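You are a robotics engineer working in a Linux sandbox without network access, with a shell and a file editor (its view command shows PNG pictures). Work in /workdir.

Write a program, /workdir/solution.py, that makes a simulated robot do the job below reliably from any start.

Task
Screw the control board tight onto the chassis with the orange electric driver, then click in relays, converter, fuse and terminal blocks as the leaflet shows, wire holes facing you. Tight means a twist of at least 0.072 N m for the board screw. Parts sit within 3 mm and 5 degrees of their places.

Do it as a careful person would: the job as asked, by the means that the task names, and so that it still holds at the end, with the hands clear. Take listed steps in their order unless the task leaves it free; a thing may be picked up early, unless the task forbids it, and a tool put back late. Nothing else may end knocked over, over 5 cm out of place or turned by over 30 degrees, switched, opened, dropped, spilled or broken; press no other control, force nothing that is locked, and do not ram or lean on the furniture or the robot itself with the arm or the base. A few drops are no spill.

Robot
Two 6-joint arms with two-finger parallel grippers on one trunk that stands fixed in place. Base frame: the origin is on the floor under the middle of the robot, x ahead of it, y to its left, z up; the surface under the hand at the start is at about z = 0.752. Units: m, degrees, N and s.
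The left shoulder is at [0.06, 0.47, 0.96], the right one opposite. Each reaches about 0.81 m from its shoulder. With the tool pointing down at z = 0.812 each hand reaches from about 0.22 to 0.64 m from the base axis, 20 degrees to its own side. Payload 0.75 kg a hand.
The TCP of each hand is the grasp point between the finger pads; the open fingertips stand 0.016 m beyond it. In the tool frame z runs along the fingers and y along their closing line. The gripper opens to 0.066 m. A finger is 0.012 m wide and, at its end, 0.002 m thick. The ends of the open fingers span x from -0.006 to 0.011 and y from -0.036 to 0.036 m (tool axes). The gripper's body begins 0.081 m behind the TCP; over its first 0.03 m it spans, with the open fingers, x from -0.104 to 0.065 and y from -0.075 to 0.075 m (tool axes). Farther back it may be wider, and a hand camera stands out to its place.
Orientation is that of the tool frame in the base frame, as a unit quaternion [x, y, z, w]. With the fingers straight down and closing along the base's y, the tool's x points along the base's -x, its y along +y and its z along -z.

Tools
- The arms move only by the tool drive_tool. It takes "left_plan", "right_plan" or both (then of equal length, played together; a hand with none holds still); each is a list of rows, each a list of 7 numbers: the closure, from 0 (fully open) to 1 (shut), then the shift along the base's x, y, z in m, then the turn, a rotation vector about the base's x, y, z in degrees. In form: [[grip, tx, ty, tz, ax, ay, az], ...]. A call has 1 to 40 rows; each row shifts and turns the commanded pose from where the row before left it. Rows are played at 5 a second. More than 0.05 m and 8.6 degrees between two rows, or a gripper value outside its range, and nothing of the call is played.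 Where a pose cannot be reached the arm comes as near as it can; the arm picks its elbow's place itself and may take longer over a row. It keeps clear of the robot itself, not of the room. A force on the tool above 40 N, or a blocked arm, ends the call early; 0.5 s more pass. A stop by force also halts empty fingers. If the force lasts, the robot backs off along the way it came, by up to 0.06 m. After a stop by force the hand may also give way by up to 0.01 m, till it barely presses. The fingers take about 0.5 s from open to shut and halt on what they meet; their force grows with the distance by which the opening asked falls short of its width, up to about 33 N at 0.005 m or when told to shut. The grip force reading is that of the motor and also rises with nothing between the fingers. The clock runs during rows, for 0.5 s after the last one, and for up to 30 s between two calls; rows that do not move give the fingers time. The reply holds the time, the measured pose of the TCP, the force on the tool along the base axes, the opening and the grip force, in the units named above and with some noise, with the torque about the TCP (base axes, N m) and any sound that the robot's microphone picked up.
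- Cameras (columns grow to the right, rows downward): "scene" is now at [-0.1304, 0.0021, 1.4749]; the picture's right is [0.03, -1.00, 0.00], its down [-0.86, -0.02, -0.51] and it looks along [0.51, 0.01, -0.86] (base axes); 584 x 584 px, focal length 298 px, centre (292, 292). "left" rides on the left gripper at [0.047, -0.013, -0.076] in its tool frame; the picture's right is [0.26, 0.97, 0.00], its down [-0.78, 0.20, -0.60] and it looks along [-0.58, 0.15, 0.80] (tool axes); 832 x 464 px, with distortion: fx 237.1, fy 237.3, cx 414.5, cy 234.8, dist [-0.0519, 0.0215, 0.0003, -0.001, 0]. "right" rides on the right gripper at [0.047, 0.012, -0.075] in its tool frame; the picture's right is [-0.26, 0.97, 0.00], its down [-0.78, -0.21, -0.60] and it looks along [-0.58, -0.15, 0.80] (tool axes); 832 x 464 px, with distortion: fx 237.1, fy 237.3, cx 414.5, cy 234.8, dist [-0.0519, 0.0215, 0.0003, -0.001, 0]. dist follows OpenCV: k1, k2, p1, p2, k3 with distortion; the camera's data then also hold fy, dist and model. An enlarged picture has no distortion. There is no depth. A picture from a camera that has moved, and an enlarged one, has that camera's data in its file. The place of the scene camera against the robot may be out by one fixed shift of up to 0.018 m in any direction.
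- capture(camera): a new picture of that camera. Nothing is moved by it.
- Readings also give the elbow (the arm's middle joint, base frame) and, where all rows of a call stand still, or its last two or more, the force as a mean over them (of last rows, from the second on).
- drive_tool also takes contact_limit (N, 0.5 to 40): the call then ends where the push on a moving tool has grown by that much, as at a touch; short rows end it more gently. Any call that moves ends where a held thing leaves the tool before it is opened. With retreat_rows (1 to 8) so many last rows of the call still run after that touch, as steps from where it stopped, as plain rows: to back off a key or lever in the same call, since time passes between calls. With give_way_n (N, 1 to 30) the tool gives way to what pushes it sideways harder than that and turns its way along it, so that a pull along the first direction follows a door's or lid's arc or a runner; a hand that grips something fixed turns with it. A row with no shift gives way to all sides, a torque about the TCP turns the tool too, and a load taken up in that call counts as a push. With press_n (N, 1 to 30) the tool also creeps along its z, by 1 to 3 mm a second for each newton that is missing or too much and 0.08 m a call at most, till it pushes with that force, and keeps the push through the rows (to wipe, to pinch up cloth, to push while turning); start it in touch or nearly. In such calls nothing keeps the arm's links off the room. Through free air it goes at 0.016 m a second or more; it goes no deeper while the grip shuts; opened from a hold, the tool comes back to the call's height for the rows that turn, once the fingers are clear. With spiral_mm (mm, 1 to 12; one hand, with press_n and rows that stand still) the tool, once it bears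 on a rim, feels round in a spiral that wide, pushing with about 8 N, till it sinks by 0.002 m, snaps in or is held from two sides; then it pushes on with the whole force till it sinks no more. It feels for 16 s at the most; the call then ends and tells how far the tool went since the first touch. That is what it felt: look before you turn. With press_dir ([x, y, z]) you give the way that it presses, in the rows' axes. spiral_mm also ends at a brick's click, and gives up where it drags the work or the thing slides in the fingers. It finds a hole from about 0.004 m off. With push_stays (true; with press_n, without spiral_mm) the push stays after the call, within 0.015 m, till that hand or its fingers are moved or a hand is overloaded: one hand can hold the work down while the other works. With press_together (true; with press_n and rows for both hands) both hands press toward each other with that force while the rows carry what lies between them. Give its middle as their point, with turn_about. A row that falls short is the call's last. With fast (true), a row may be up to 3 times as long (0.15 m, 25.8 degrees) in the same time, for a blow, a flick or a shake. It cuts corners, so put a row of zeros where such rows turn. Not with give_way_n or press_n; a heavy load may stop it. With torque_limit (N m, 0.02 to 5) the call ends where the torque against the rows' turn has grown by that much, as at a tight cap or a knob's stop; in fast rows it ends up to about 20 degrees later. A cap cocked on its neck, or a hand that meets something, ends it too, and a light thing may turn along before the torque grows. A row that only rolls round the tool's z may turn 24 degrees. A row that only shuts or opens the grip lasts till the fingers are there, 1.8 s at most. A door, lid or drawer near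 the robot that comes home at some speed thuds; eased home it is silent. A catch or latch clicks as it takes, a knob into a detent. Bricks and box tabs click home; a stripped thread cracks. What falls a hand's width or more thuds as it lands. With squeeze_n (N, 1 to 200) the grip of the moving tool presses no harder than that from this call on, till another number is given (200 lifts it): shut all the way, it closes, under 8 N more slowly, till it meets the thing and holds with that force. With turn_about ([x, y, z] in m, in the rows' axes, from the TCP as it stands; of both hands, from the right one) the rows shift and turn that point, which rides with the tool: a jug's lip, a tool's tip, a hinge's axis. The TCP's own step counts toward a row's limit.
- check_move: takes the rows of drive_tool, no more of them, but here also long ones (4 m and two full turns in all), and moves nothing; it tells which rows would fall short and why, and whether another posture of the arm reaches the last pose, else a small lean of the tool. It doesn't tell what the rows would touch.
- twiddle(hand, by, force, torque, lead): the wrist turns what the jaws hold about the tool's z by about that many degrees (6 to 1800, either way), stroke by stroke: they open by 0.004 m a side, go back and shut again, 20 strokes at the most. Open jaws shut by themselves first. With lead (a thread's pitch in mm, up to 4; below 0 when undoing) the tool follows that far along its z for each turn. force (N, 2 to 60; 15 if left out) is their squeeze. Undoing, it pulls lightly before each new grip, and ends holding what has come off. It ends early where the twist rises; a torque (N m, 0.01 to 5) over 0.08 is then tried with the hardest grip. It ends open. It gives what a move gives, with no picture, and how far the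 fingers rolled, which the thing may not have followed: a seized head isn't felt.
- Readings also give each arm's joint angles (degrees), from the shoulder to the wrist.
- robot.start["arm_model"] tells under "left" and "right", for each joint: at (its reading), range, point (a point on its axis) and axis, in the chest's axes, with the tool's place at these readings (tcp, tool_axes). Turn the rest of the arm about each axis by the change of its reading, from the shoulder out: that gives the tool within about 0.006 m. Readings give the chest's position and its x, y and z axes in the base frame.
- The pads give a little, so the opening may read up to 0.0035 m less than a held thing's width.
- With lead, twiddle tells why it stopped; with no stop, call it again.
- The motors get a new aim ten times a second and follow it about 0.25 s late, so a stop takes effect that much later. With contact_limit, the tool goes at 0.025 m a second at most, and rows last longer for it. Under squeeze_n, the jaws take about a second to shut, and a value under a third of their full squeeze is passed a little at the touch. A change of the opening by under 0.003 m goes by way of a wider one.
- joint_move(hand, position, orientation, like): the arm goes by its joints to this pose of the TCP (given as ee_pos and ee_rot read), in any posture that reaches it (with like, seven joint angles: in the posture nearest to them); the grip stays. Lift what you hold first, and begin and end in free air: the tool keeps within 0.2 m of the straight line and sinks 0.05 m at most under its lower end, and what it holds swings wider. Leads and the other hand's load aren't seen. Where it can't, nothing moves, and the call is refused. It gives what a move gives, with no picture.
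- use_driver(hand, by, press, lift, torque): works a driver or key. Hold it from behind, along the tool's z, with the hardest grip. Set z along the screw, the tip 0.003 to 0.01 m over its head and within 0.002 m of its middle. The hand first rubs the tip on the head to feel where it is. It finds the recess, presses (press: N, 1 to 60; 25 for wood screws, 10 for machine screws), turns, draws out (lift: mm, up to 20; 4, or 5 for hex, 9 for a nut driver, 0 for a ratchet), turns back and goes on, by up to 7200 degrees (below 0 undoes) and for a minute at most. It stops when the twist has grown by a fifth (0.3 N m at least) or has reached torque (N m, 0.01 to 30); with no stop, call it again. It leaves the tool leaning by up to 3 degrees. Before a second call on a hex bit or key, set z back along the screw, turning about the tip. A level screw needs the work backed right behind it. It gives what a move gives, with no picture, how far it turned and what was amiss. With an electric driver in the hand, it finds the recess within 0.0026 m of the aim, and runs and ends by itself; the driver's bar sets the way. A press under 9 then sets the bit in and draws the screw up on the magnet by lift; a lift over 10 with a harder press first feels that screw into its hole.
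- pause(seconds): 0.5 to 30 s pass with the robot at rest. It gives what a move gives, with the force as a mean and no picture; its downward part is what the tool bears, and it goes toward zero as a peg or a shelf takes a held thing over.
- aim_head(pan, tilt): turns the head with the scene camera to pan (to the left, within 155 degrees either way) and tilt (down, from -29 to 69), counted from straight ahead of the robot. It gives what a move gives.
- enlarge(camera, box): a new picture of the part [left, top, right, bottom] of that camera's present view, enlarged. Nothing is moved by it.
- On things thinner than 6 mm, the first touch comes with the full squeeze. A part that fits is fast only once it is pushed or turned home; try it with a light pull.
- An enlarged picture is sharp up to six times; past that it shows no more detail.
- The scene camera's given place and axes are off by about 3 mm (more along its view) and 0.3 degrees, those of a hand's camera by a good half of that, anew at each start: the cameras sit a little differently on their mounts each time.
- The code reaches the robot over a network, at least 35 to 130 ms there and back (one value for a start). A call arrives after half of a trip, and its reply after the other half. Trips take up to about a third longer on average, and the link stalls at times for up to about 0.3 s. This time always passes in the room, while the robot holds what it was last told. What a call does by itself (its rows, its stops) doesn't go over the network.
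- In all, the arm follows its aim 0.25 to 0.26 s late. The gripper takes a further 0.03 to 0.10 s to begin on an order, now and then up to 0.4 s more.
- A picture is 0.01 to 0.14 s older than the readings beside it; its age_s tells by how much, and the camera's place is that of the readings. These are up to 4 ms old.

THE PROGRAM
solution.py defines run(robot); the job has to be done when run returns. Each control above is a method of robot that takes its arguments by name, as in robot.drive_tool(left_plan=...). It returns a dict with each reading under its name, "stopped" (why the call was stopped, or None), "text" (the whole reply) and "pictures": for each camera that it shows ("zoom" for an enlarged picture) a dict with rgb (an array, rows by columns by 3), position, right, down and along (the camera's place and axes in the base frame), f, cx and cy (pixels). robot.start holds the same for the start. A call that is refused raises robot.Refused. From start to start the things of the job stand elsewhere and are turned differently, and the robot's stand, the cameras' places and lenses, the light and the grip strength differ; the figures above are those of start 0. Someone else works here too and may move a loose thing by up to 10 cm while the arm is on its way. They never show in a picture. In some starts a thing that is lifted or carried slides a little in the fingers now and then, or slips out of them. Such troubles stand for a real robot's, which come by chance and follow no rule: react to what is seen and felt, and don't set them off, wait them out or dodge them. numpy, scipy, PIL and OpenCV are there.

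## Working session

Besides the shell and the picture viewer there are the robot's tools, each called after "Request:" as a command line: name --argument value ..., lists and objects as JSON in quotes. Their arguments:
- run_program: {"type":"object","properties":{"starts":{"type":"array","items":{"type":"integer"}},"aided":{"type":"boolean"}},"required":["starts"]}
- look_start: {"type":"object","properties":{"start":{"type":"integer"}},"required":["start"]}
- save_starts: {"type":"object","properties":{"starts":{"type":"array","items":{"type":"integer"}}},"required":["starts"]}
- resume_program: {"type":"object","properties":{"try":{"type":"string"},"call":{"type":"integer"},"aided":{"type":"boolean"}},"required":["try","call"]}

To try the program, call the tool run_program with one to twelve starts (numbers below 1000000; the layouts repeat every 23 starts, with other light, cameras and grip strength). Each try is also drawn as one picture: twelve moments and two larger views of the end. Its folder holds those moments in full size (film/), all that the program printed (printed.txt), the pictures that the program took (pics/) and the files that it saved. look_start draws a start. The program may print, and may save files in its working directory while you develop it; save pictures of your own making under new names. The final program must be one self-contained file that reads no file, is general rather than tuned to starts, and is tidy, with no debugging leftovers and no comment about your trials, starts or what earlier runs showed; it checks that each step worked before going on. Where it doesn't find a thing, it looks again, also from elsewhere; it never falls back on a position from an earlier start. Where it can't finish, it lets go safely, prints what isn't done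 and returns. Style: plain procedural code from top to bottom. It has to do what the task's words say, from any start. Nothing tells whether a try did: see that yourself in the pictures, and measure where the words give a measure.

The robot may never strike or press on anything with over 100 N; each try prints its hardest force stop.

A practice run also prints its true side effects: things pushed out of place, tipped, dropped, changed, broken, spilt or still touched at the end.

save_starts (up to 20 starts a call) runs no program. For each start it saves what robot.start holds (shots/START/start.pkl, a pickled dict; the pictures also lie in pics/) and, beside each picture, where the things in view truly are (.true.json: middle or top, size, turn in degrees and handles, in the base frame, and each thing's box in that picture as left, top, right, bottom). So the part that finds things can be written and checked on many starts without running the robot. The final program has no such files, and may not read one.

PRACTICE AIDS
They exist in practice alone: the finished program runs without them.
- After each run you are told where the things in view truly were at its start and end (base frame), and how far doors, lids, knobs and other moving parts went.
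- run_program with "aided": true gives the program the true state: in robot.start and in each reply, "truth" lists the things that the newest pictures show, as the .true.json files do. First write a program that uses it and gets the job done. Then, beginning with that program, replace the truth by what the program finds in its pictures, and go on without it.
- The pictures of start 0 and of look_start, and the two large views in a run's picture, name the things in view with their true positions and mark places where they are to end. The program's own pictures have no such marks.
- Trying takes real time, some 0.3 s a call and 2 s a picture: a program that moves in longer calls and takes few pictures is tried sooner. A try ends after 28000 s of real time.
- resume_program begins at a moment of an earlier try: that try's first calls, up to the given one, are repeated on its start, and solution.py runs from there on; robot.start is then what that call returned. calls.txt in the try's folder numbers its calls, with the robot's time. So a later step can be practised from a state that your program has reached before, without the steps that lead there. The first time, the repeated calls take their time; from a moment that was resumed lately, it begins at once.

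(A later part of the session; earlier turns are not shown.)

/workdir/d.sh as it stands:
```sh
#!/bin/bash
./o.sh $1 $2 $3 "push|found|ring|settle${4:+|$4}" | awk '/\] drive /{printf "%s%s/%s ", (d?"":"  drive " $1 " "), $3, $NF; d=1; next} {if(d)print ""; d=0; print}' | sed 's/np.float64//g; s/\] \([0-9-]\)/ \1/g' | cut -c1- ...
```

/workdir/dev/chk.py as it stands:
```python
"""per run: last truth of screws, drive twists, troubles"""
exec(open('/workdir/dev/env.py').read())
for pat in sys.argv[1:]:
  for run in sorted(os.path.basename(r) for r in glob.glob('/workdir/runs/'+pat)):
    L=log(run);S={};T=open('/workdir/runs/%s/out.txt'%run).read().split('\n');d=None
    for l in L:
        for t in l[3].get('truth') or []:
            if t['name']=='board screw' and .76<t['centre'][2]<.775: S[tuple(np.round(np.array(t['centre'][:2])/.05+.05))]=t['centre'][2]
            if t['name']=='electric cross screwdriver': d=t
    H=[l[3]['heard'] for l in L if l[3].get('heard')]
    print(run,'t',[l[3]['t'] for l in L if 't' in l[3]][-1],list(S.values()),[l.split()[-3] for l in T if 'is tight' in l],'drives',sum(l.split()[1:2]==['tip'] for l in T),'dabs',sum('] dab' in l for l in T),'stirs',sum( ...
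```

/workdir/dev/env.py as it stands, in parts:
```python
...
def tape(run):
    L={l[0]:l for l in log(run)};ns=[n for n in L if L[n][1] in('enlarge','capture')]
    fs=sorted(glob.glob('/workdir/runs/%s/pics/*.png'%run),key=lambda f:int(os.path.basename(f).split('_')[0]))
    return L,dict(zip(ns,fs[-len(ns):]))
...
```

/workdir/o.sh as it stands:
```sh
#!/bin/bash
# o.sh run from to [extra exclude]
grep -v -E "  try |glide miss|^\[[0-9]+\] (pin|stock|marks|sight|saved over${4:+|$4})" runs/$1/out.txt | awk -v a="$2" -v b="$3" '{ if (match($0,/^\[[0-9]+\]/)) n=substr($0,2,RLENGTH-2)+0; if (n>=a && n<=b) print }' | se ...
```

Request:
run_program --starts '[90,91,95,99,101,102,105,106,111,112,115,117]' --aided true

```text
start 90: the program ran to its end; ended at 941 s after 671 calls; force stops 0; side effects: none; picture: runs/031_start90/film.png
truly, at the start (base frame, m): control board middle [0.347, 0.181, 0.775], turned -92.0 degrees; board screw middle [0.556, -0.222, 0.75], turned 173.0 degrees; board screw middle [0.287, -0.614, 0.75], turned -37.0 degrees; board screw middle [0.29, -0.283, 0.75], turned -136.0 degrees; board screw middle [0.483, -0.327, 0.75], turned -36.0 degrees; blue relay middle [0.56, -0.045, 0.757], turned 179.0 degrees; yellow relay middle [0.616, -0.146, 0.757], turned -172.0 degrees; yellow relay middle [0.588, 0.307, 0.757], turned -172.0 degrees; blue relay middle [0.633, 0.08, 0.757], turned 7.0 degrees; white converter middle [0.499, 0.2, 0.753], turned -34.0 degrees; red fuse carrier middle [0.292, -0.017, 0.753], turned 6.0 degrees; grey terminal block middle [0.274, -0.511, 0.751], turned -12.0 degrees; green terminal block middle [0.61, -0.248, 0.751], turned -33.0 degrees; orange terminal block middle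 [0.341, -0.538, 0.751], turned 129.0 degrees; relay tray middle [0.513, 0.142, 0.744], turned -94.0 degrees; control chassis middle [0.43, -0.15, 0.765], turned -90.0 degrees
truly, at the end (base frame, m): control board middle [0.429, -0.15, 0.785], turned -90.0 degrees; board screw middle [0.493, -0.25, 0.766], turned -102.0 degrees; blue relay middle [0.477, -0.094, 0.792], turned -90.0 degrees; yellow relay middle [0.477, -0.131, 0.792], turned -90.0 degrees; yellow relay middle [0.477, -0.169, 0.792], turned 90.0 degrees; blue relay middle [0.477, -0.206, 0.792], turned -90.0 degrees; white converter middle [0.427, -0.092, 0.784], turned -89.0 degrees; red fuse carrier middle [0.427, -0.205, 0.787], turned 90.0 degrees; grey terminal block middle [0.372, -0.156, 0.786], turned -90.0 degrees; green terminal block middle [0.372, -0.102, 0.786], turned -89.0 degrees; orange terminal block middle [0.372, -0.202, 0.786], turned -90.0 degrees; cross screwdriver middle [0.575, -0.524, 0.841], turned -90.0 degrees; electric cross screwdriver middle [0.573, -0.435, 0.899], turned -60.0 degrees; terminal tray middle [0.415, -0.47, 0.744], turned -90.0 degrees; way bar (green end pushed in: it drives in; red: o middle [0.569, -0.439, 0.848], slid to 0.005 (shut -0.005, open 0.005)
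truly, parts that move: way bar (green end pushed in: it drives in; red: o slides from -5 (shut) to 5 (open) mm: 5 at the start, 5 to 5 on the way, 5 at the end; electric cross screwdriver shaft turns from 0 (shut) to 360 (open) degrees: -0 at the start, -12933.1 to -0 on the way, -12933.1 at the end
done 23 of 23

start 91: the program ran to its end; ended at 960 s after 691 calls; force stops 0; side effects: none; picture: runs/031_start91/film.png
truly, at the start (base frame, m): control board middle [0.418, 0.306, 0.775], turned -93.0 degrees; board screw middle [0.308, -0.248, 0.75], turned -52.0 degrees; board screw middle [0.508, -0.404, 0.75], turned 71.0 degrees; board screw middle [0.482, -0.173, 0.75], turned -24.0 degrees; blue relay middle [0.327, 0.135, 0.757], turned 115.0 degrees; yellow relay middle [0.609, 0.337, 0.761], turned 84.0 degrees; yellow relay middle [0.604, 0.405, 0.761], turned -68.0 degrees; blue relay middle [0.746, 0.246, 0.757], turned -147.0 degrees; white converter middle [0.705, 0.384, 0.749], turned 56.0 degrees; red fuse carrier middle [0.323, -0.008, 0.753], turned 6.0 degrees; grey terminal block middle [0.338, -0.385, 0.751], turned -14.0 degrees; green terminal block middle [0.631, -0.164, 0.751], turned 154.0 degrees; orange terminal block middle [0.475, -0.394, 0.755], turned 4.0 degrees; relay tray middle [0.588, 0.308, 0.744], turned -89.0 degrees; control chassis middle [0.48, 0.0, 0.765], turned -90.0 degrees; electric cross screwdriver middle [0.624, -0.288, 0.899], turned -90.0 degrees
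truly, at the end (base frame, m): control board middle [0.48, 0.0, 0.785], turned -90.0 degrees; board screw middle [0.417, -0.1, 0.766], turned -115.0 degrees; board screw middle [0.543, 0.1, 0.766], turned -83.0 degrees; blue relay middle [0.528, 0.056, 0.792], turned -90.0 degrees; yellow relay middle [0.528, -0.02, 0.792], turned 90.0 degrees; yellow relay middle [0.528, 0.019, 0.792], turned -90.0 degrees; blue relay middle [0.528, -0.056, 0.792], turned -90.0 degrees; white converter middle [0.478, 0.058, 0.784], turned 90.0 degrees; red fuse carrier middle [0.478, -0.055, 0.788], turned -90.0 degrees; grey terminal block middle [0.423, -0.006, 0.786], turned -90.0 degrees; green terminal block middle [0.423, 0.048, 0.786], turned -91.0 degrees; orange terminal block middle [0.423, -0.052, 0.786], turned -90.0 degrees
truly, parts that move: way bar (green end pushed in: it drives in; red: o slides from -5 (shut) to 5 (open) mm: 5 at the start, 5 to 5 on the way, 5 at the end; electric cross screwdriver shaft turns from 0 (shut) to 360 (open) degrees: -0 at the start, -10937.8 to -0 on the way, -10937.8 at the end
done 23 of 23
While trying to click in the yellow relay at (48.3, -19): the yellow relay isn't where it was seen

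start 95: the program ran to its end; ended at 914 s after 659 calls; force stops 0; side effects: none; picture: runs/031_start95/film.png
truly, at the start (base frame, m): control board middle [0.393, 0.322, 0.775], turned -92.0 degrees; board screw middle [0.29, 0.099, 0.75], turned -83.0 degrees; board screw middle [0.395, -0.486, 0.75], turned -31.0 degrees; board screw middle [0.304, -0.357, 0.75], turned -3.0 degrees; board screw middle [0.391, -0.434, 0.75], turned -54.0 degrees; blue relay middle [0.604, 0.318, 0.761], turned 101.0 degrees; yellow relay middle [0.626, 0.09, 0.757], turned -141.0 degrees; yellow relay middle [0.457, 0.462, 0.757], turned 89.0 degrees; blue relay middle [0.549, 0.365, 0.761], turned 28.0 degrees; white converter middle [0.698, 0.191, 0.749], turned 34.0 degrees; red fuse carrier middle [0.592, 0.515, 0.753], turned -117.0 degrees; grey terminal block middle [0.328, -0.05, 0.751], turned 106.0 degrees; green terminal block middle [0.548, -0.383, 0.751], turned -69.0 degrees; orange terminal block middle [0.508, -0.179, 0.751], turned -85.0 degrees; electric cross screwdriver middle [0.624, -0.288, 0.899], turned -90.0 degrees; way bar (green end pushed in: it drives in; red: o middle [0.619, -0.288, 0.848], slid to 0.005 (shut -0.005, open 0.005)
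truly, at the end (base frame, m): control board middle [0.48, 0.0, 0.785], turned -90.0 degrees; board screw middle [0.543, 0.1, 0.766], turned -157.0 degrees; board screw middle [0.417, -0.1, 0.766], turned -125.0 degrees; board screw middle [0.543, -0.1, 0.766], turned -50.0 degrees; blue relay middle [0.527, 0.056, 0.792], turned 90.0 degrees; yellow relay middle [0.527, -0.019, 0.792], turned -90.0 degrees; yellow relay middle [0.528, 0.019, 0.792], turned -90.0 degrees; blue relay middle [0.528, -0.056, 0.792], turned 90.0 degrees; white converter middle [0.478, 0.058, 0.784], turned 89.0 degrees; red fuse carrier middle [0.478, -0.055, 0.787], turned 90.0 degrees; grey terminal block middle [0.423, -0.006, 0.786], turned -90.0 degrees; green terminal block middle [0.423, 0.048, 0.786], turned -91.0 degrees; orange terminal block middle [0.423, -0.052, 0.786], turned -90.0 degrees
truly, parts that move: way bar (green end pushed in: it drives in; red: o slides from -5 (shut) to 5 (open) mm: 5 at the start, 5 to 5 on the way, 5 at the end; electric cross screwdriver shaft turns from 0 (shut) to 360 (open) degrees: -0 at the start, -12405.5 to -0 on the way, -12405.5 at the end
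done 23 of 23

start 99: the program ran to its end; ended at 1020 s after 715 calls; force stops 0; side effects: none; picture: runs/031_start99/film.png
truly, at the start (base frame, m): control board middle [0.37, 0.365, 0.775], turned -91.0 degrees; board screw middle [0.292, -0.338, 0.75], turned -167.0 degrees; board screw middle [0.418, -0.234, 0.754], turned -43.0 degrees; board screw middle [0.312, -0.064, 0.75], turned -177.0 degrees; board screw middle [0.293, -0.375, 0.75], turned 112.0 degrees; blue relay middle [0.578, 0.097, 0.757], turned -113.0 degrees; yellow relay middle [0.299, 0.214, 0.757], turned -103.0 degrees; yellow relay middle [0.505, 0.281, 0.761], turned 41.0 degrees; blue relay middle [0.471, 0.571, 0.757], turned 168.0 degrees; white converter middle [0.637, 0.368, 0.749], turned 5.0 degrees; red fuse carrier middle [0.56, 0.393, 0.757], turned -129.0 degrees; grey terminal block middle [0.395, -0.407, 0.751], turned -89.0 degrees; green terminal block middle [0.513, -0.133, 0.751], turned -19.0 degrees; orange terminal block middle [0.416, -0.152, 0.755], turned 76.0 degrees; control chassis middle [0.43, 0.05, 0.765], turned -90.0 degrees; electric cross screwdriver middle [0.574, -0.237, 0.899], turned -90.0 degrees
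truly, at the end (base frame, m): control board middle [0.43, 0.051, 0.785], turned -90.0 degrees; board screw middle [0.367, -0.049, 0.766], turned 8.0 degrees; blue relay middle [0.477, -0.005, 0.792], turned -90.0 degrees; yellow relay middle [0.477, 0.032, 0.792], turned -90.0 degrees; yellow relay middle [0.478, 0.07, 0.792], turned -90.0 degrees; blue relay middle [0.477, 0.107, 0.792], turned 90.0 degrees; white converter middle [0.428, 0.109, 0.784], turned 89.0 degrees; red fuse carrier middle [0.427, -0.004, 0.787], turned 90.0 degrees; grey terminal block middle [0.373, 0.045, 0.786], turned -90.0 degrees; green terminal block middle [0.373, 0.099, 0.786], turned -90.0 degrees; orange terminal block middle [0.372, -0.001, 0.786], turned -90.0 degrees; board rest middle [0.37, 0.365, 0.75], turned -91.0 degrees
truly, parts that move: way bar (green end pushed in: it drives in; red: o slides from -5 (shut) to 5 (open) mm: 5 at the start, 5 to 5 on the way, 5 at the end; electric cross screwdriver shaft turns from 0 (shut) to 360 (open) degrees: -0 at the start, -11236.8 to -0 on the way, -11236.8 at the end
done 23 of 23
While trying to click in the converter at (-1.8, 58.1): the converter isn't where it was seen

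start 101: the program ran to its end; ended at 823 s after 644 calls; force stops 0; side effects: none; picture: runs/031_start101/film.png
truly, at the start (base frame, m): control board middle [0.415, 0.41, 0.775], turned -90.0 degrees; board screw middle [0.469, -0.272, 0.754], turned -120.0 degrees; board screw middle [0.347, 0.252, 0.75], turned 98.0 degrees; board screw middle [0.39, -0.235, 0.75], turned -157.0 degrees; board screw middle [0.362, -0.014, 0.75], turned -87.0 degrees; blue relay middle [0.625, 0.187, 0.757], turned -25.0 degrees; yellow relay middle [0.298, 0.35, 0.757], turned -61.0 degrees; yellow relay middle [0.427, 0.27, 0.757], turned 101.0 degrees; blue relay middle [0.577, 0.506, 0.761], turned 149.0 degrees; white converter middle [0.655, 0.386, 0.753], turned 139.0 degrees; red fuse carrier middle [0.473, 0.554, 0.753], turned -61.0 degrees; grey terminal block middle [0.339, -0.255, 0.751], turned -162.0 degrees; green terminal block middle [0.363, -0.315, 0.751], turned -142.0 degrees; orange terminal block middle [0.39, -0.404, 0.751], turned 27.0 degrees; control chassis middle [0.48, 0.1, 0.765], turned -90.0 degrees; relay tray middle [0.619, 0.439, 0.744], turned -91.0 degrees
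truly, at the end (base frame, m): control board middle [0.48, 0.1, 0.785], turned -90.0 degrees; board screw middle [0.543, 0.2, 0.766], turned 26.0 degrees; blue relay middle [0.528, 0.044, 0.792], turned -91.0 degrees; yellow relay middle [0.529, 0.081, 0.792], turned 91.0 degrees; yellow relay middle [0.528, 0.119, 0.792], turned 90.0 degrees; blue relay middle [0.528, 0.156, 0.792], turned 90.0 degrees; white converter middle [0.478, 0.158, 0.784], turned 90.0 degrees; red fuse carrier middle [0.478, 0.045, 0.787], turned -90.0 degrees; grey terminal block middle [0.423, 0.094, 0.786], turned -91.0 degrees; green terminal block middle [0.423, 0.148, 0.786], turned -91.0 degrees; orange terminal block middle [0.423, 0.048, 0.786], turned -91.0 degrees; board rest middle [0.415, 0.41, 0.75], turned -90.0 degrees
truly, parts that move: way bar (green end pushed in: it drives in; red: o slides from -5 (shut) to 5 (open) mm: 5 at the start, 5 to 5 on the way, 5 at the end; electric cross screwdriver shaft turns from 0 (shut) to 360 (open) degrees: -0 at the start, -0 to -0 on the way, -0 at the end
done 23 of 23

start 102: the program ran to its end; ended at 337 s after 292 calls; force stops 0; side effects: none; picture: runs/031_start102/film.png
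truly, at the start (base frame, m): control board middle [0.403, 0.302, 0.775], turned -94.0 degrees; board screw middle [0.417, -0.168, 0.75], turned -152.0 degrees; board screw middle [0.404, -0.309, 0.743], turned -96.0 degrees; board screw middle [0.338, -0.112, 0.75], turned -47.0 degrees; blue relay middle [0.497, 0.522, 0.757], turned -152.0 degrees; yellow relay middle [0.633, 0.262, 0.761], turned -1.0 degrees; yellow relay middle [0.553, 0.304, 0.761], turned -13.0 degrees; blue relay middle [0.616, 0.382, 0.761], turned -122.0 degrees; white converter middle [0.728, 0.339, 0.749], turned -47.0 degrees; red fuse carrier middle [0.441, 0.484, 0.753], turned -135.0 degrees; grey terminal block middle [0.391, -0.299, 0.751], turned -156.0 degrees; green terminal block middle [0.579, -0.175, 0.751], turned 159.0 degrees; orange terminal block middle [0.548, -0.262, 0.751], turned -28.0 degrees; control chassis middle [0.48, 0.0, 0.765], turned -90.0 degrees; electric cross screwdriver middle [0.624, -0.288, 0.899], turned -90.0 degrees; terminal tray middle [0.465, -0.32, 0.744], turned -90.0 degrees
truly, at the end (base frame, m): control board middle [0.48, 0.0, 0.785], turned -90.0 degrees; board screw middle [0.417, 0.1, 0.77], turned 176.0 degrees; board screw middle [0.404, -0.309, 0.743], turned -96.0 degrees; board screw middle [0.543, 0.1, 0.77], turned -17.0 degrees; blue relay middle [0.497, 0.522, 0.757], turned -152.0 degrees; yellow relay middle [0.633, 0.262, 0.761], turned -1.0 degrees; yellow relay middle [0.553, 0.304, 0.761], turned -13.0 degrees; blue relay middle [0.616, 0.382, 0.761], turned -122.0 degrees; white converter middle [0.728, 0.339, 0.749], turned -47.0 degrees; red fuse carrier middle [0.441, 0.484, 0.753], turned -135.0 degrees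; grey terminal block middle [0.391, -0.299, 0.751], turned -156.0 degrees; green terminal block middle [0.579, -0.175, 0.751], turned 159.0 degrees; orange terminal block middle [0.548, -0.262, 0.751], turned -28.0 degrees
truly, parts that move: way bar (green end pushed in: it drives in; red: o slides from -5 (shut) to 5 (open) mm: 5 at the start, 5 to 5 on the way, 5 at the end; electric cross screwdriver shaft turns from 0 (shut) to 360 (open) degrees: -0 at the start, -0 to -0 on the way, -0 at the end
done 8 of 23
While trying to set a screw at (-63, -100): the screw isn't where it was seen
While trying to set a screw at (-63, -100): the screw isn't where it was seen
While trying to set a screw at (-63, -100): the screw isn't where it was seen
While trying to set a screw at (-63, -100): the screw isn't where it was seen
While trying to set a screw at (-63, -100): the screw isn't where it was seen
While trying to set a screw at (-63, -100): the screw isn't where it was seen

start 105: the program ran to its end; ended at 940 s after 701 calls; force stops 0; side effects: none; picture: runs/031_start105/film.png
truly, at the start (base frame, m): control board middle [0.366, 0.451, 0.775], turned -89.0 degrees; board screw middle [0.403, -0.325, 0.754], turned -98.0 degrees; board screw middle [0.26, -0.236, 0.75], turned -155.0 degrees; board screw middle [0.316, -0.058, 0.75], turned 85.0 degrees; blue relay middle [0.556, 0.61, 0.757], turned 140.0 degrees; yellow relay middle [0.554, 0.454, 0.761], turned 160.0 degrees; yellow relay middle [0.567, 0.401, 0.761], turned 172.0 degrees; blue relay middle [0.485, 0.59, 0.757], turned 26.0 degrees; white converter middle [0.552, 0.338, 0.753], turned 99.0 degrees; red fuse carrier middle [0.658, 0.455, 0.753], turned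 102.0 degrees; grey terminal block middle [0.321, -0.272, 0.751], turned -141.0 degrees; green terminal block middle [0.493, -0.183, 0.751], turned -129.0 degrees; orange terminal block middle [0.487, -0.355, 0.751], turned 156.0 degrees; control chassis middle [0.43, 0.1, 0.765], turned -90.0 degrees; electric cross screwdriver middle [0.574, -0.188, 0.899], turned -90.0 degrees; terminal tray middle [0.415, -0.22, 0.744], turned -90.0 degrees
truly, at the end (base frame, m): control board middle [0.43, 0.1, 0.785], turned -90.0 degrees; blue relay middle [0.478, 0.156, 0.792], turned 90.0 degrees; yellow relay middle [0.477, 0.081, 0.793], turned 90.0 degrees; yellow relay middle [0.477, 0.119, 0.792], turned 90.0 degrees; blue relay middle [0.478, 0.044, 0.792], turned -90.0 degrees; white converter middle [0.428, 0.158, 0.784], turned 90.0 degrees; red fuse carrier middle [0.428, 0.045, 0.788], turned 90.0 degrees; grey terminal block middle [0.373, 0.094, 0.786], turned -91.0 degrees; green terminal block middle [0.373, 0.148, 0.786], turned -90.0 degrees; orange terminal block middle [0.373, 0.048, 0.786], turned -90.0 degrees; board rest middle [0.366, 0.451, 0.75], turned -89.0 degrees
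truly, parts that move: electric cross screwdriver shaft turns from 0 (shut) to 360 (open) degrees: -0 at the start, -12748.4 to -0 on the way, -12748.4 at the end; way bar (green end pushed in: it drives in; red: o slides from -5 (shut) to 5 (open) mm: 5 at the start, 5 to 5 on the way, 5 at the end
done 23 of 23

start 106: the program ran to its end; ended at 861 s after 672 calls; force stops 0; side effects: none; picture: runs/031_start106/film.png
truly, at the start (base frame, m): control board middle [0.341, 0.277, 0.775], turned -91.0 degrees; board screw middle [0.263, -0.145, 0.75], turned 38.0 degrees; board screw middle [0.397, -0.524, 0.75], turned 39.0 degrees; board screw middle [0.533, -0.209, 0.75], turned -176.0 degrees; board screw middle [0.419, -0.33, 0.754], turned 74.0 degrees; blue relay middle [0.625, 0.146, 0.757], turned 41.0 degrees; yellow relay middle [0.573, -0.057, 0.757], turned -77.0 degrees; yellow relay middle [0.745, 0.287, 0.757], turned 156.0 degrees; blue relay middle [0.554, 0.29, 0.761], turned 126.0 degrees; white converter middle [0.469, 0.457, 0.749], turned -46.0 degrees; red fuse carrier middle [0.462, 0.122, 0.753], turned 77.0 degrees; grey terminal block middle [0.361, -0.37, 0.751], turned 0.0 degrees; green terminal block middle [0.572, -0.168, 0.751], turned -68.0 degrees; orange terminal block middle [0.345, -0.222, 0.751], turned -115.0 degrees; relay tray middle [0.519, 0.273, 0.744], turned -90.0 degrees; control chassis middle [0.43, -0.05, 0.765], turned -90.0 degrees
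truly, at the end (base frame, m): control board middle [0.429, -0.05, 0.785], turned -90.0 degrees; board screw middle [0.367, -0.15, 0.766], turned -6.0 degrees; blue relay middle [0.477, 0.006, 0.792], turned 89.0 degrees; yellow relay middle [0.477, -0.031, 0.792], turned -91.0 degrees; yellow relay middle [0.477, -0.069, 0.792], turned 90.0 degrees; blue relay middle [0.478, -0.106, 0.792], turned 91.0 degrees; white converter middle [0.427, 0.008, 0.784], turned -91.0 degrees; red fuse carrier middle [0.427, -0.105, 0.788], turned 90.0 degrees; grey terminal block middle [0.372, -0.056, 0.786], turned -90.0 degrees; green terminal block middle [0.372, -0.002, 0.786], turned -90.0 degrees; orange terminal block middle [0.372, -0.102, 0.786], turned -90.0 degrees; cross screwdriver middle [0.575, -0.424, 0.841], turned -90.0 degrees
truly, parts that move: way bar (green end pushed in: it drives in; red: o slides from -5 (shut) to 5 (open) mm: 5 at the start, 5 to 5 on the way, 5 at the end; electric cross screwdriver shaft turns from 0 (shut) to 360 (open) degrees: -0 at the start, -12411.8 to -0 on the way, -12411.8 at the end
done 23 of 23

start 111: the program ran to its end; ended at 913 s after 682 calls; force stops 0; side effects: none; picture: runs/031_start111/film.png
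truly, at the start (base frame, m): control board middle [0.413, 0.45, 0.775], turned -87.0 degrees; board screw middle [0.354, -0.049, 0.75], turned -52.0 degrees; board screw middle [0.355, -0.016, 0.75], turned -103.0 degrees; board screw middle [0.421, -0.109, 0.75], turned 180.0 degrees; board screw middle [0.571, -0.069, 0.75], turned 171.0 degrees; blue relay middle [0.523, 0.645, 0.757], turned -32.0 degrees; yellow relay middle [0.736, 0.394, 0.757], turned -145.0 degrees; yellow relay middle [0.605, 0.417, 0.761], turned -122.0 degrees; blue relay middle [0.559, 0.511, 0.761], turned -47.0 degrees; white converter middle [0.642, 0.196, 0.749], turned 131.0 degrees; red fuse carrier middle [0.339, 0.17, 0.753], turned -140.0 degrees; grey terminal block middle [0.357, -0.276, 0.751], turned -72.0 degrees; green terminal block middle [0.48, -0.387, 0.751], turned 179.0 degrees; orange terminal block middle [0.546, -0.338, 0.751], turned 41.0 degrees; control chassis middle [0.48, 0.1, 0.765], turned -90.0 degrees; electric cross screwdriver middle [0.624, -0.188, 0.899], turned -90.0 degrees
truly, at the end (base frame, m): control board middle [0.479, 0.1, 0.785], turned -90.0 degrees; board screw middle [0.543, 0.0, 0.766], turned 98.0 degrees; board screw middle [0.417, 0.0, 0.766], turned 79.0 degrees; blue relay middle [0.527, 0.156, 0.792], turned -90.0 degrees; yellow relay middle [0.527, 0.081, 0.792], turned 91.0 degrees; yellow relay middle [0.527, 0.119, 0.792], turned 90.0 degrees; blue relay middle [0.527, 0.044, 0.792], turned -90.0 degrees; white converter middle [0.477, 0.158, 0.784], turned 90.0 degrees; red fuse carrier middle [0.477, 0.045, 0.788], turned 91.0 degrees; grey terminal block middle [0.422, 0.094, 0.786], turned -90.0 degrees; green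 terminal block middle [0.422, 0.148, 0.786], turned -91.0 degrees; orange terminal block middle [0.422, 0.048, 0.786], turned -90.0 degrees; board rest middle [0.413, 0.45, 0.75], turned -87.0 degrees
truly, parts that move: way bar (green end pushed in: it drives in; red: o slides from -5 (shut) to 5 (open) mm: 5 at the start, 5 to 5 on the way, 5 at the end; electric cross screwdriver shaft turns from 0 (shut) to 360 (open) degrees: -0 at the start, -10909.4 to -0 on the way, -10909.4 at the end
done 23 of 23
While trying to click in the fuse at (-1.8, -55.3): the fuse doesn't sit home

start 112: the program ran to its end; ended at 889 s after 650 calls; force stops 0; side effects: none; picture: runs/031_start112/film.png
truly, at the start (base frame, m): control board middle [0.421, 0.313, 0.775], turned -91.0 degrees; board screw middle [0.605, -0.184, 0.75], turned 127.0 degrees; board screw middle [0.395, -0.387, 0.75], turned 137.0 degrees; board screw middle [0.298, -0.28, 0.75], turned 43.0 degrees; board screw middle [0.527, -0.282, 0.75], turned 41.0 degrees; blue relay middle [0.604, 0.402, 0.761], turned 92.0 degrees; yellow relay middle [0.614, 0.22, 0.761], turned -138.0 degrees; yellow relay middle [0.597, 0.534, 0.757], turned 5.0 degrees; blue relay middle [0.754, 0.329, 0.757], turned 103.0 degrees; white converter middle [0.681, 0.448, 0.749], turned 61.0 degrees; red fuse carrier middle [0.574, 0.173, 0.753], turned -43.0 degrees; grey terminal block middle [0.351, -0.116, 0.751], turned -123.0 degrees; green terminal block middle [0.396, -0.313, 0.751], turned 176.0 degrees; orange terminal block middle [0.364, -0.163, 0.751], turned 155.0 degrees; control chassis middle [0.48, 0.0, 0.765], turned -90.0 degrees; electric cross screwdriver middle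 [0.624, -0.288, 0.899], turned -90.0 degrees
truly, at the end (base frame, m): control board middle [0.48, 0.0, 0.785], turned -90.0 degrees; board screw middle [0.417, -0.099, 0.766], turned 75.0 degrees; board screw middle [0.543, -0.1, 0.766], turned -104.0 degrees; blue relay middle [0.528, 0.056, 0.792], turned 90.0 degrees; yellow relay middle [0.528, 0.019, 0.792], turned 90.0 degrees; yellow relay middle [0.528, -0.018, 0.792], turned -90.0 degrees; blue relay middle [0.527, -0.056, 0.792], turned 90.0 degrees; white converter middle [0.478, 0.058, 0.784], turned 90.0 degrees; red fuse carrier middle [0.477, -0.054, 0.787], turned -91.0 degrees; grey terminal block middle [0.423, -0.005, 0.786], turned -90.0 degrees; green terminal block middle [0.423, 0.049, 0.786], turned -91.0 degrees; orange terminal block middle [0.422, -0.051, 0.786], turned -90.0 degrees
truly, parts that move: way bar (green end pushed in: it drives in; red: o slides from -5 (shut) to 5 (open) mm: 5 at the start, 5 to 5 on the way, 5 at the end; electric cross screwdriver shaft turns from 0 (shut) to 360 (open) degrees: -0 at the start, -12008.5 to -0 on the way, -12008.5 at the end
done 23 of 23

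start 115: the program ran to its end; ended at 855 s after 646 calls; force stops 0; side effects: none; picture: runs/031_start115/film.png
truly, at the start (base frame, m): control board middle [0.374, 0.239, 0.775], turned -86.0 degrees; board screw middle [0.313, -0.168, 0.75], turned 0.0 degrees; board screw middle [0.329, -0.235, 0.75], turned 98.0 degrees; blue relay middle [0.425, 0.432, 0.757], turned 49.0 degrees; yellow relay middle [0.588, 0.327, 0.761], turned -63.0 degrees; yellow relay middle [0.499, 0.501, 0.757], turned -95.0 degrees; blue relay middle [0.273, -0.005, 0.757], turned 63.0 degrees; white converter middle [0.594, 0.108, 0.749], turned 131.0 degrees; red fuse carrier middle [0.702, 0.248, 0.753], turned -32.0 degrees; grey terminal block middle [0.561, -0.081, 0.751], turned -171.0 degrees; green terminal block middle [0.376, -0.221, 0.751], turned 4.0 degrees; orange terminal block middle [0.589, -0.192, 0.751], turned -65.0 degrees; control chassis middle [0.43, -0.05, 0.765], turned -90.0 degrees; relay tray middle [0.55, 0.295, 0.744], turned -89.0 degrees; electric cross screwdriver middle [0.574, -0.338, 0.899], turned -90.0 degrees; terminal tray middle [0.415, -0.37, 0.744], turned -90.0 degrees
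truly, at the end (base frame, m): control board middle [0.43, -0.05, 0.785], turned -90.0 degrees; board screw middle [0.367, -0.15, 0.766], turned -51.0 degrees; blue relay middle [0.478, -0.106, 0.792], turned 89.0 degrees; yellow relay middle [0.478, -0.069, 0.792], turned -90.0 degrees; yellow relay middle [0.478, -0.031, 0.792], turned -90.0 degrees; blue relay middle [0.478, 0.006, 0.792], turned 90.0 degrees; white converter middle [0.428, 0.008, 0.784], turned 90.0 degrees; red fuse carrier middle [0.428, -0.105, 0.788], turned -90.0 degrees; grey terminal block middle [0.373, -0.057, 0.786], turned -90.0 degrees; green terminal block middle [0.373, -0.003, 0.786], turned -90.0 degrees; orange terminal block middle [0.373, -0.103, 0.786], turned -90.0 degrees; cross screwdriver middle [0.575, -0.424, 0.841], turned -90.0 degrees
truly, parts that move: way bar (green end pushed in: it drives in; red: o slides from -5 (shut) to 5 (open) mm: 5 at the start, 5 to 5 on the way, 5 at the end; electric cross screwdriver shaft turns from 0 (shut) to 360 (open) degrees: -0 at the start, -11763.2 to -0 on the way, -11763.2 at the end
done 23 of 23

start 117: the program ran to its end; ended at 1093 s after 823 calls; force stops 0; side effects: none; picture: runs/031_start117/film.png
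truly, at the start (base frame, m): control board middle [0.351, 0.364, 0.775], turned -96.0 degrees; board screw middle [0.389, -0.276, 0.747], turned 98.0 degrees; board screw middle [0.262, -0.013, 0.75], turned 18.0 degrees; board screw middle [0.574, -0.071, 0.75], turned -171.0 degrees; blue relay middle [0.57, 0.473, 0.761], turned 161.0 degrees; yellow relay middle [0.51, 0.415, 0.761], turned 158.0 degrees; yellow relay middle [0.566, 0.252, 0.757], turned 103.0 degrees; blue relay middle [0.597, -0.001, 0.757], turned -41.0 degrees; white converter middle [0.425, 0.638, 0.749], turned -74.0 degrees; red fuse carrier middle [0.605, 0.174, 0.753], turned 163.0 degrees; grey terminal block middle [0.302, -0.048, 0.751], turned 101.0 degrees; green terminal block middle [0.296, -0.378, 0.751], turned 133.0 degrees; orange terminal block middle [0.359, -0.106, 0.751], turned -35.0 degrees; electric cross screwdriver middle [0.574, -0.188, 0.899], turned -90.0 degrees; control chassis middle [0.43, 0.1, 0.765], turned -90.0 degrees; way bar (green end pushed in: it drives in; red: o middle [0.569, -0.188, 0.848], slid to 0.005 (shut -0.005, open 0.005)
truly, at the end (base frame, m): control board middle [0.43, 0.1, 0.785], turned -90.0 degrees; board screw middle [0.367, 0.2, 0.766], turned -119.0 degrees; blue relay middle [0.478, 0.156, 0.792], turned 90.0 degrees; yellow relay middle [0.478, 0.119, 0.792], turned 90.0 degrees; yellow relay middle [0.478, 0.082, 0.792], turned 89.0 degrees; blue relay middle [0.478, 0.044, 0.792], turned -91.0 degrees; white converter middle [0.428, 0.158, 0.784], turned -90.0 degrees; red fuse carrier middle [0.428, 0.045, 0.787], turned 89.0 degrees; grey terminal block middle [0.373, 0.094, 0.786], turned -90.0 degrees; green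 terminal block middle [0.373, 0.148, 0.786], turned -90.0 degrees; orange terminal block middle [0.373, 0.048, 0.786], turned -90.0 degrees; board rest middle [0.351, 0.364, 0.75], turned -96.0 degrees
truly, parts that move: way bar (green end pushed in: it drives in; red: o slides from -5 (shut) to 5 (open) mm: 5 at the start, 5 to 5 on the way, 5 at the end; electric cross screwdriver shaft turns from 0 (shut) to 360 (open) degrees: -0 at the start, -15152.6 to -0 on the way, -15152.6 at the end
done 23 of 23
While trying to set a screw at (-63, 100): the right hand doesn't reach
```

```bash
cd /workdir; python3 dev/chk.py '031*' | cut -c1-190; ./d.sh 031_start101 200 400 | grep -E '  drive|tight|driver plan' | cut -c1-200 | head -8; ./d.sh 031_start102 170 240 "pin|sight|stock|marks|dab|deeper|glide" | awk '/try /{if($NF>0.7)print;next}{print}' | cut -c1-150 | head -40; grep "found screw " runs/031_start102/out.txt | cut -c1-100
```

```text
031_start101 t 822.8 [0.766, 0.766, 0.766, 0.766] ['0.39', '0.32', '0.27', '0.34'] drives 4 dabs 8 stirs 9 (-83.0, 0.899) {'snap': 9}
031_start102 t 337.0 [0.77, 0.77, 0.77] [] drives 0 dabs 5 stirs 0 (-90.0, 0.899) {}
031_start105 t 939.5 [0.766, 0.766, 0.766, 0.766] ['0.26', '0.25', '0.43', '0.26'] drives 6 dabs 6 stirs 9 (-82.0, 0.899) {'snap': 9}
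031_start106 t 861.2 [0.766, 0.766, 0.766, 0.766] ['0.47', '0.26', '0.43', '0.42'] drives 5 dabs 10 stirs 9 (-102.0, 0.899) {'snap': 9}
031_start111 t 913.1 [0.766, 0.766, 0.766, 0.766] ['0.22', '0.43', '0.49', '0.34'] drives 4 dabs 8 stirs 10 (-76.0, 0.899) {'snap': 10, 'pop': 1}
031_start112 t 889.4 [0.774, 0.766, 0.766, 0.766, 0.766] ['0.4', '0.25', '0.35', '0.23'] drives 4 dabs 7 stirs 9 (-75.0, 0.899) {'snap': 9}
031_start115 t 855.0 [0.766, 0.766, 0.766, 0.766] ['0.35', '0.27', '0.29', '0.29'] drives 5 dabs 5 stirs 9 (-103.0, 0.899) {'snap': 9}
031_start117 t 1092.6 [0.766, 0.77, 0.766, 0.766, 0.766] ['0.39', '0.21', '0.39', '0.34'] drives 7 dabs 20 stirs 9 (-69.0, 0.899) {'click': 1, 'snap': 9}
031_start90 t 941.3 [0.766, 0.766, 0.766, 0.766] ['0.19', '0.48', '0.21', '0.35'] drives 5 dabs 7 stirs 9 (-60.0, 0.899) {'snap': 9}
031_start91 t 960.4 [0.769, 0.766, 0.766, 0.766, 0.766] ['0.26', '0.2', '0.26', '0.35'] drives 4 dabs 8 stirs 9 (-75.0, 0.899) {'snap': 9}
031_start95 t 913.8 [0.766, 0.766, 0.766, 0.766] ['0.4', '0.39', '0.39', '0.29'] drives 4 dabs 8 stirs 11 (-75.0, 0.899) {'snap': 9}
031_start99 t 1019.9 [0.766, 0.766, 0.766, 0.766] ['0.26', '0.37', '0.33', '0.38'] drives 4 dabs 11 stirs 9 (-90.0, 0.899) {'snap': 9}
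[207] STEP 9 tighten the screw at (-63, -100)
[207] driver plan right 16.9 [0. 0. 0.2 45 [(0.3), 100.0, (0.3), 100.0]
  drive [234 7.82/0.03 5.43/0.06 4.82/-0.06 4.53/0.08 3.7/-0.04 3.23/0.0 2.54/0.0 1.87/-0.05 1.45/0.05 1.16/-0.01 1.69/0.09 0.92/0.1 1.55/-0.04 0.738/0.39] 
The screw at (-63, -100) is tight: it twists back with 0.39 N m.
[249] STEP 10 tighten the screw at (63, -100)
  drive [267 7.03/0.0 6.16/0.01 5.83/0.06 5.12/-0.01 4.45/0.05 4.06/0.02 3.64/0.05 3.11/0.03 1.79/0.34] 
The screw at (63, -100) is tight: it twists back with 0.32 N m.
[277] STEP 11 tighten the screw at (-63, 100)
[172] saved step08 t=224 cpu=39
[172] STEP 8 set a screw at (-63, -100)
[172] plan screw [0.49 -0.42 0.75] right cost 1.67 pitch 15.5 width 0.009 skew 0 stop (array([0.33, -0.08, 0.74]), (82.00072050192459))
[176] close screw 15 62 0.468 [1.19 1.75 0.15 0. 0.01 0.51]
[176] other 0.628 [4.18 -1.48 -4.01 -0.01 -0.01 -154.95]
While trying to set a screw at (-63, -100): the screw isn't where it was seen
[176] saved trouble t=232 cpu=43
[189] plan screw [0.63 0.37 0.76] left cost 1.78 pitch 0.00465 width 0.009 skew 0 stop (array([0.32, 0. , 0.74]), (0.0))
[193] close screw 0 17 0.656 [-0. 0. -0. 0. -0. -0.]
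[193] other 0.465 [-4.39 3.37 -8. 50.22 70.52 -57.59]
While trying to set a screw at (-63, -100): the screw isn't where it was seen
[193] saved trouble t=251 cpu=48
[222] plan screw [0.64 0.34 0.75] left cost 2.17 pitch 22 width 0.009 skew 0 stop None
[226] close screw 11 52 0.474 [0.86 -0.31 0.05 -0.01 0.01 -7.32]
[226] other 0.525 [2.56 -6.16 3.98 73.12 -56.6 -84.21]
While trying to set a screw at (-63, -100): the screw isn't where it was seen
[226] saved trouble t=277 cpu=55
[238] plan screw [0.63 0.37 0.76] left cost 1.77 pitch 0.00622 width 0.009 skew 0 stop (array([0.32, 0. , 0.74]), (0.0))
[17] found screw plate [ 354.37 -264.76  746.  ] 0.0921 0.0756 86 0.966 1.26
[17] found screw [ 415.7  -162.26  752.  ] 0.1 0.0244 22 0.88 1.42
[17] found screw [ 336.45 -106.05  752.  ] -0.828 0.0223 20 0.87 1.42
[17] found screw [ 543.55 -450.06  744.  ] -32 82 24 0.923 1.34
[17] found screw [ 493.46 -424.74  748.01] 22.5 82 17 0.85 0.898
[189] found screw [627.57 371.69 756.01] -0.131 0.00465 11 0.524 0.866
[222] found screw [640.6  344.62 748.02] 105 82 17 1 0.889
[238] found screw [627.57 371.69 756.01] -0.14 0.00622 12 0.6 0.925
[254] found screw [ 493.46 -424.85  748.01] 23.5 82 17 0.85 0.886
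[287] found screw [640.8  346.3  748.02] 101 82 17 1 0.889
```

```bash
cd /workdir && grep "seated driver" runs/03[01]*/out.txt | cut -c6-120; python3 - <<'E'
import sys; sys.path.insert(0,'/workdir/dev')
from env import *
for run in ('031_start90','031_start117'):
    T=open('runs/%s/out.txt'%run).read().split('\n');n=int([l for l in T if 'seated driver' in l][0][1:4])
    L=tape(run)[0];last=None
    for m in range(n-16,max(L)):
        r=L[m][3];d=[t for t in r.get('truth') or [] if t['name']=='electric cross screwdriver']
        if m<n+2 and 'right_opening' in r or d and d[0]['yaw']!=last: print(run,m,L[m][1],r.get('right_opening'),r.get('right_ee_pos'),d and (d[0]['yaw'],d[0]['tilt'],d[0]['centre']),r.get('heard'))
        if d: last=d[0]['yaw']
E
grep -B6 -A3 "'click'" runs/031_start117/out.txt | cut -c1-150; grep -B8 "doesn't reach" runs/031_start117/out.txt | cut -c1-150;  grep -B12 "sit home" runs/031_start111/out.txt | grep -v "pin\|glide" | cut -c1-150
```

```text
030_start73/out.txt:[483] seated driver 317 0.955 [-1.11  0.23  0.44 -0.48 -0.91 -0.43]
030_start75/out.txt:[438] seated driver 264 0.981 [ 0.89 -1.51 -0.02  0.77  0.79 -1.73]
030_start77/out.txt:[370] seated driver 187 0.921 [-1.19  1.08  0.77 -0.4  -0.44 -0.02]
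030_start80/out.txt:[483] seated driver 251 0.984 [ 1.03 -0.98 -0.28  0.01  0.25 -0.07]
030_start81/out.txt:[382] seated driver 259 0.909 [ 1.28 -3.38  0.41  1.35  0.12 -0.78]
030_start84/out.txt:[482] seated driver 244 0.972 [-0.6   2.92 -1.1  -1.12  0.1  -1.63]
030_start85/out.txt:[449] seated driver 283 0.946 [ 0.04  1.68 -0.57 -0.16  0.17  0.51]
030_start87/out.txt:[423] seated driver 249 0.973 [-4.13  0.19  0.24 -0.24 -1.13  0.17]
031_start101/out.txt:[392] seated driver 229 0.931 [ 0.67 -1.4   0.59  0.19  0.46 -0.08]
031_start105/out.txt:[440] seated driver 213 0.813 [ 0.16  1.42  1.13 -0.84 -0.14  0.08]
031_start106/out.txt:[400] seated driver 292 0.898 [-1.44 -0.2  -0.63 -0.91 -1.02 -0.3 ]
031_start111/out.txt:[393] seated driver 259 0.912 [-0.91  0.73 -0.26 -0.34 -0.24 -0.02]
031_start112/out.txt:[381] seated driver 245 0.872 [-2.93  0.94  0.19 -0.45 -0.63 -1.36]
031_start115/out.txt:[364] seated driver 264 0.93 [ 0.6  -0.56 -0.53 -1.08 -0.12  0.03]
031_start117/out.txt:[553] seated driver 108 0.432 [ 4.63 -3.18 -1.61 -0.37 -1.23  0.29]
031_start90/out.txt:[375] seated driver 116 0.416 [-2.98  1.51  1.3  -0.76 -0.92  3.86]
031_start91/out.txt:[391] seated driver 287 0.983 [-3.03  1.38 -0.2  -0.66 -1.6  -0.27]
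031_start95/out.txt:[371] seated driver 264 0.981 [-2.69 -2.18 -0.13  0.81 -1.13 -0.06]
031_start99/out.txt:[411] seated driver 196 0.985 [-2.26  0.92 -0.82 -0.69 -0.69 -1.15]
031_start90 359 drive_tool 0.0418 [0.5723, -0.4309, 1.004] (-77.0, 1, [0.571, -0.435, 0.983]) None
031_start90 363 drive_tool 0.0418 [0.5745, -0.4345, 0.99] (-77.0, 0, [0.574, -0.439, 0.969]) None
031_start90 367 drive_tool 0.0418 [0.5743, -0.4321, 0.9821] (-76.0, 0, [0.573, -0.437, 0.961]) None
031_start90 368 drive_tool 0.0418 [0.5747, -0.4347, 0.9759] (-76.0, 0, [0.574, -0.439, 0.955]) None
031_start90 369 drive_tool 0.0418 [0.5742, -0.4344, 0.974] (-77.0, 0, [0.573, -0.439, 0.953]) None
031_start90 370 drive_tool 0.0418 [0.5747, -0.4327, 0.9675] (-76.0, 0, [0.574, -0.437, 0.946]) None
031_start90 371 drive_tool 0.0418 [0.5766, -0.4324, 0.9198] (-76.0, 0, [0.575, -0.437, 0.899]) None
031_start90 372 drive_tool 0.066 [0.5766, -0.4333, 0.9192] (-60.0, 1, [0.573, -0.435, 0.899]) None
031_start90 373 drive_tool 0.066 [0.5642, -0.3825, 0.9661] (-60.0, 1, [0.573, -0.435, 0.899]) None
031_start90 376 drive_tool 0.066 [0.5644, -0.3819, 0.9669] (-60.0, 1, [0.573, -0.435, 0.899]) None
031_start117 537 drive_tool 0.0416 [0.5591, -0.1813, 1.0353] (-85.0, 1, [0.57, -0.187, 0.977]) None
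031_start117 540 drive_tool 0.0416 [0.5596, -0.1816, 1.022] (-86.0, 1, [0.57, -0.187, 0.964]) None
031_start117 541 drive_tool 0.0416 [0.5628, -0.184, 1.0173] (-86.0, 1, [0.573, -0.189, 0.959]) None
031_start117 542 drive_tool 0.0416 [0.5617, -0.183, 1.021] (-86.0, 0, [0.572, -0.188, 0.963]) None
031_start117 543 drive_tool 0.0416 [0.5581, -0.1769, 1.0211] (-86.0, 1, [0.569, -0.182, 0.963]) None
031_start117 544 drive_tool 0.0416 [0.559, -0.1789, 1.0213] (-86.0, 1, [0.57, -0.184, 0.963]) None
031_start117 545 drive_tool 0.0416 [0.5588, -0.1802, 1.0209] (-85.0, 1, [0.569, -0.185, 0.963]) None
031_start117 546 drive_tool 0.0416 [0.5615, -0.183, 1.0162] (-86.0, 1, [0.572, -0.188, 0.958]) None
031_start117 547 drive_tool 0.0416 [0.564, -0.1827, 1.0133] (-86.0, 1, [0.575, -0.188, 0.956]) None
031_start117 548 drive_tool 0.0416 [0.5638, -0.183, 1.0055] (-86.0, 1, [0.575, -0.189, 0.948]) None
031_start117 549 drive_tool 0.0416 [0.5621, -0.1808, 0.9559] (-85.0, 0, [0.574, -0.187, 0.899]) None
031_start117 550 drive_tool 0.0656 [0.5612, -0.1795, 0.9553] (-69.0, 0, [0.574, -0.187, 0.899]) None
031_start117 551 drive_tool 0.0656 [0.512, -0.1837, 1.0074] (-69.0, 0, [0.574, -0.187, 0.899]) None
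031_start117 554 drive_tool 0.0656 [0.5111, -0.184, 1.0074] (-69.0, 0, [0.574, -0.187, 0.899]) None
[329] pin 65 0.783 [-0.27  0.73 -0.08 -0.15 -0.19 -0.08]
[329] tip 224 0.842 [-0.04  0.02 -0.4 ]
[330] glide miss [-0.62  0.55 -0.12 -0.26 -0.18  0.25] [-0.1  0.5 -1.3]
[331] push 3 [-0.7  -0.66 -1.92  0.01  0.18 -0.14] [ 0.1  0.7 -0.2]
[332] push 7 [ 0.05  0.23 -0.58 -0.01 -0.37  0.29] [-2.4 -3.4  6.1]
[332] drive 2.74 [-0.17, 0.05, 0.04]
   # 333 drive_tool {'heard': 'click'}
[333] push 7 [ 0.2   1.22  0.49  0.35 -0.05 -0.02] [-0.7 -1.   7.1]
[333] drive 2.88 [-0.28, 0.13, 0.03]
[334] push 7 [ 0.06  0.59 -0.08 -0.03 -0.18  0.01] [0.5 0.6 7.6]
[135] settle miss [-0.39 -0.93  1.64 -0.4  -0.03 -0.16] [-2.8 -6.4  0.9]
[136] push 1.2 [-0.01  1.71  4.16  0.38 -0.11 -0.06] [-2.9 -6.4  0.9]
[136] dab 3 [ 0.11 -0.34] [0.09 1.39 2.61]
[137] glide miss [-0.54  0.49 -0.58 -0.04  0.09 -0.03] [ 2.2  9.2 -2.2]
[138] push 1.2 [-0.74  0.24 -1.04  0.13 -0.17  0.23] [ 0.2 -0.1  1.7]
[138] dab 4 [ 0.15 -1.06] [-0.53 -0.77 -2.53]
[139] push 1.5 [-0.63 -0.48 -0.85 -0.04  0.15  0.1 ] [0.4 1.7 1.2]
[139] deeper [-0.89 -0.85 -4.87]
While trying to set a screw at (-63, 100): the right hand doesn't reach
[550] settle miss [ 0.06  0.25 -0.    0.14 -0.33  0.02] [ 4.4 -3.3 -1.4]
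[551] push 6 [ 0.84  0.89 -3.71  0.19  0.42  0.11] [ 2.2 -1.6  8.6]
[551] stir 0 0 [ 0.83  0.89 -6.19]
   # 552 drive_tool {'heard': 'snap'}
[552] push 11 [ 0.75  1.14  0.97  0.11 -0.37 -0.3 ] [ 2.  -1.7  2.6]
[553] push 2 [ 0.95  0.98  0.73  0.    0.04 -0.04] [-3.2  4.6  5.8]
[558] seated fuse 151 0.987 [-0.55  0.33  0.82 -0.52 -3.47  0.16]
While trying to click in the fuse at (-1.8, -55.3): the fuse doesn't sit home
```

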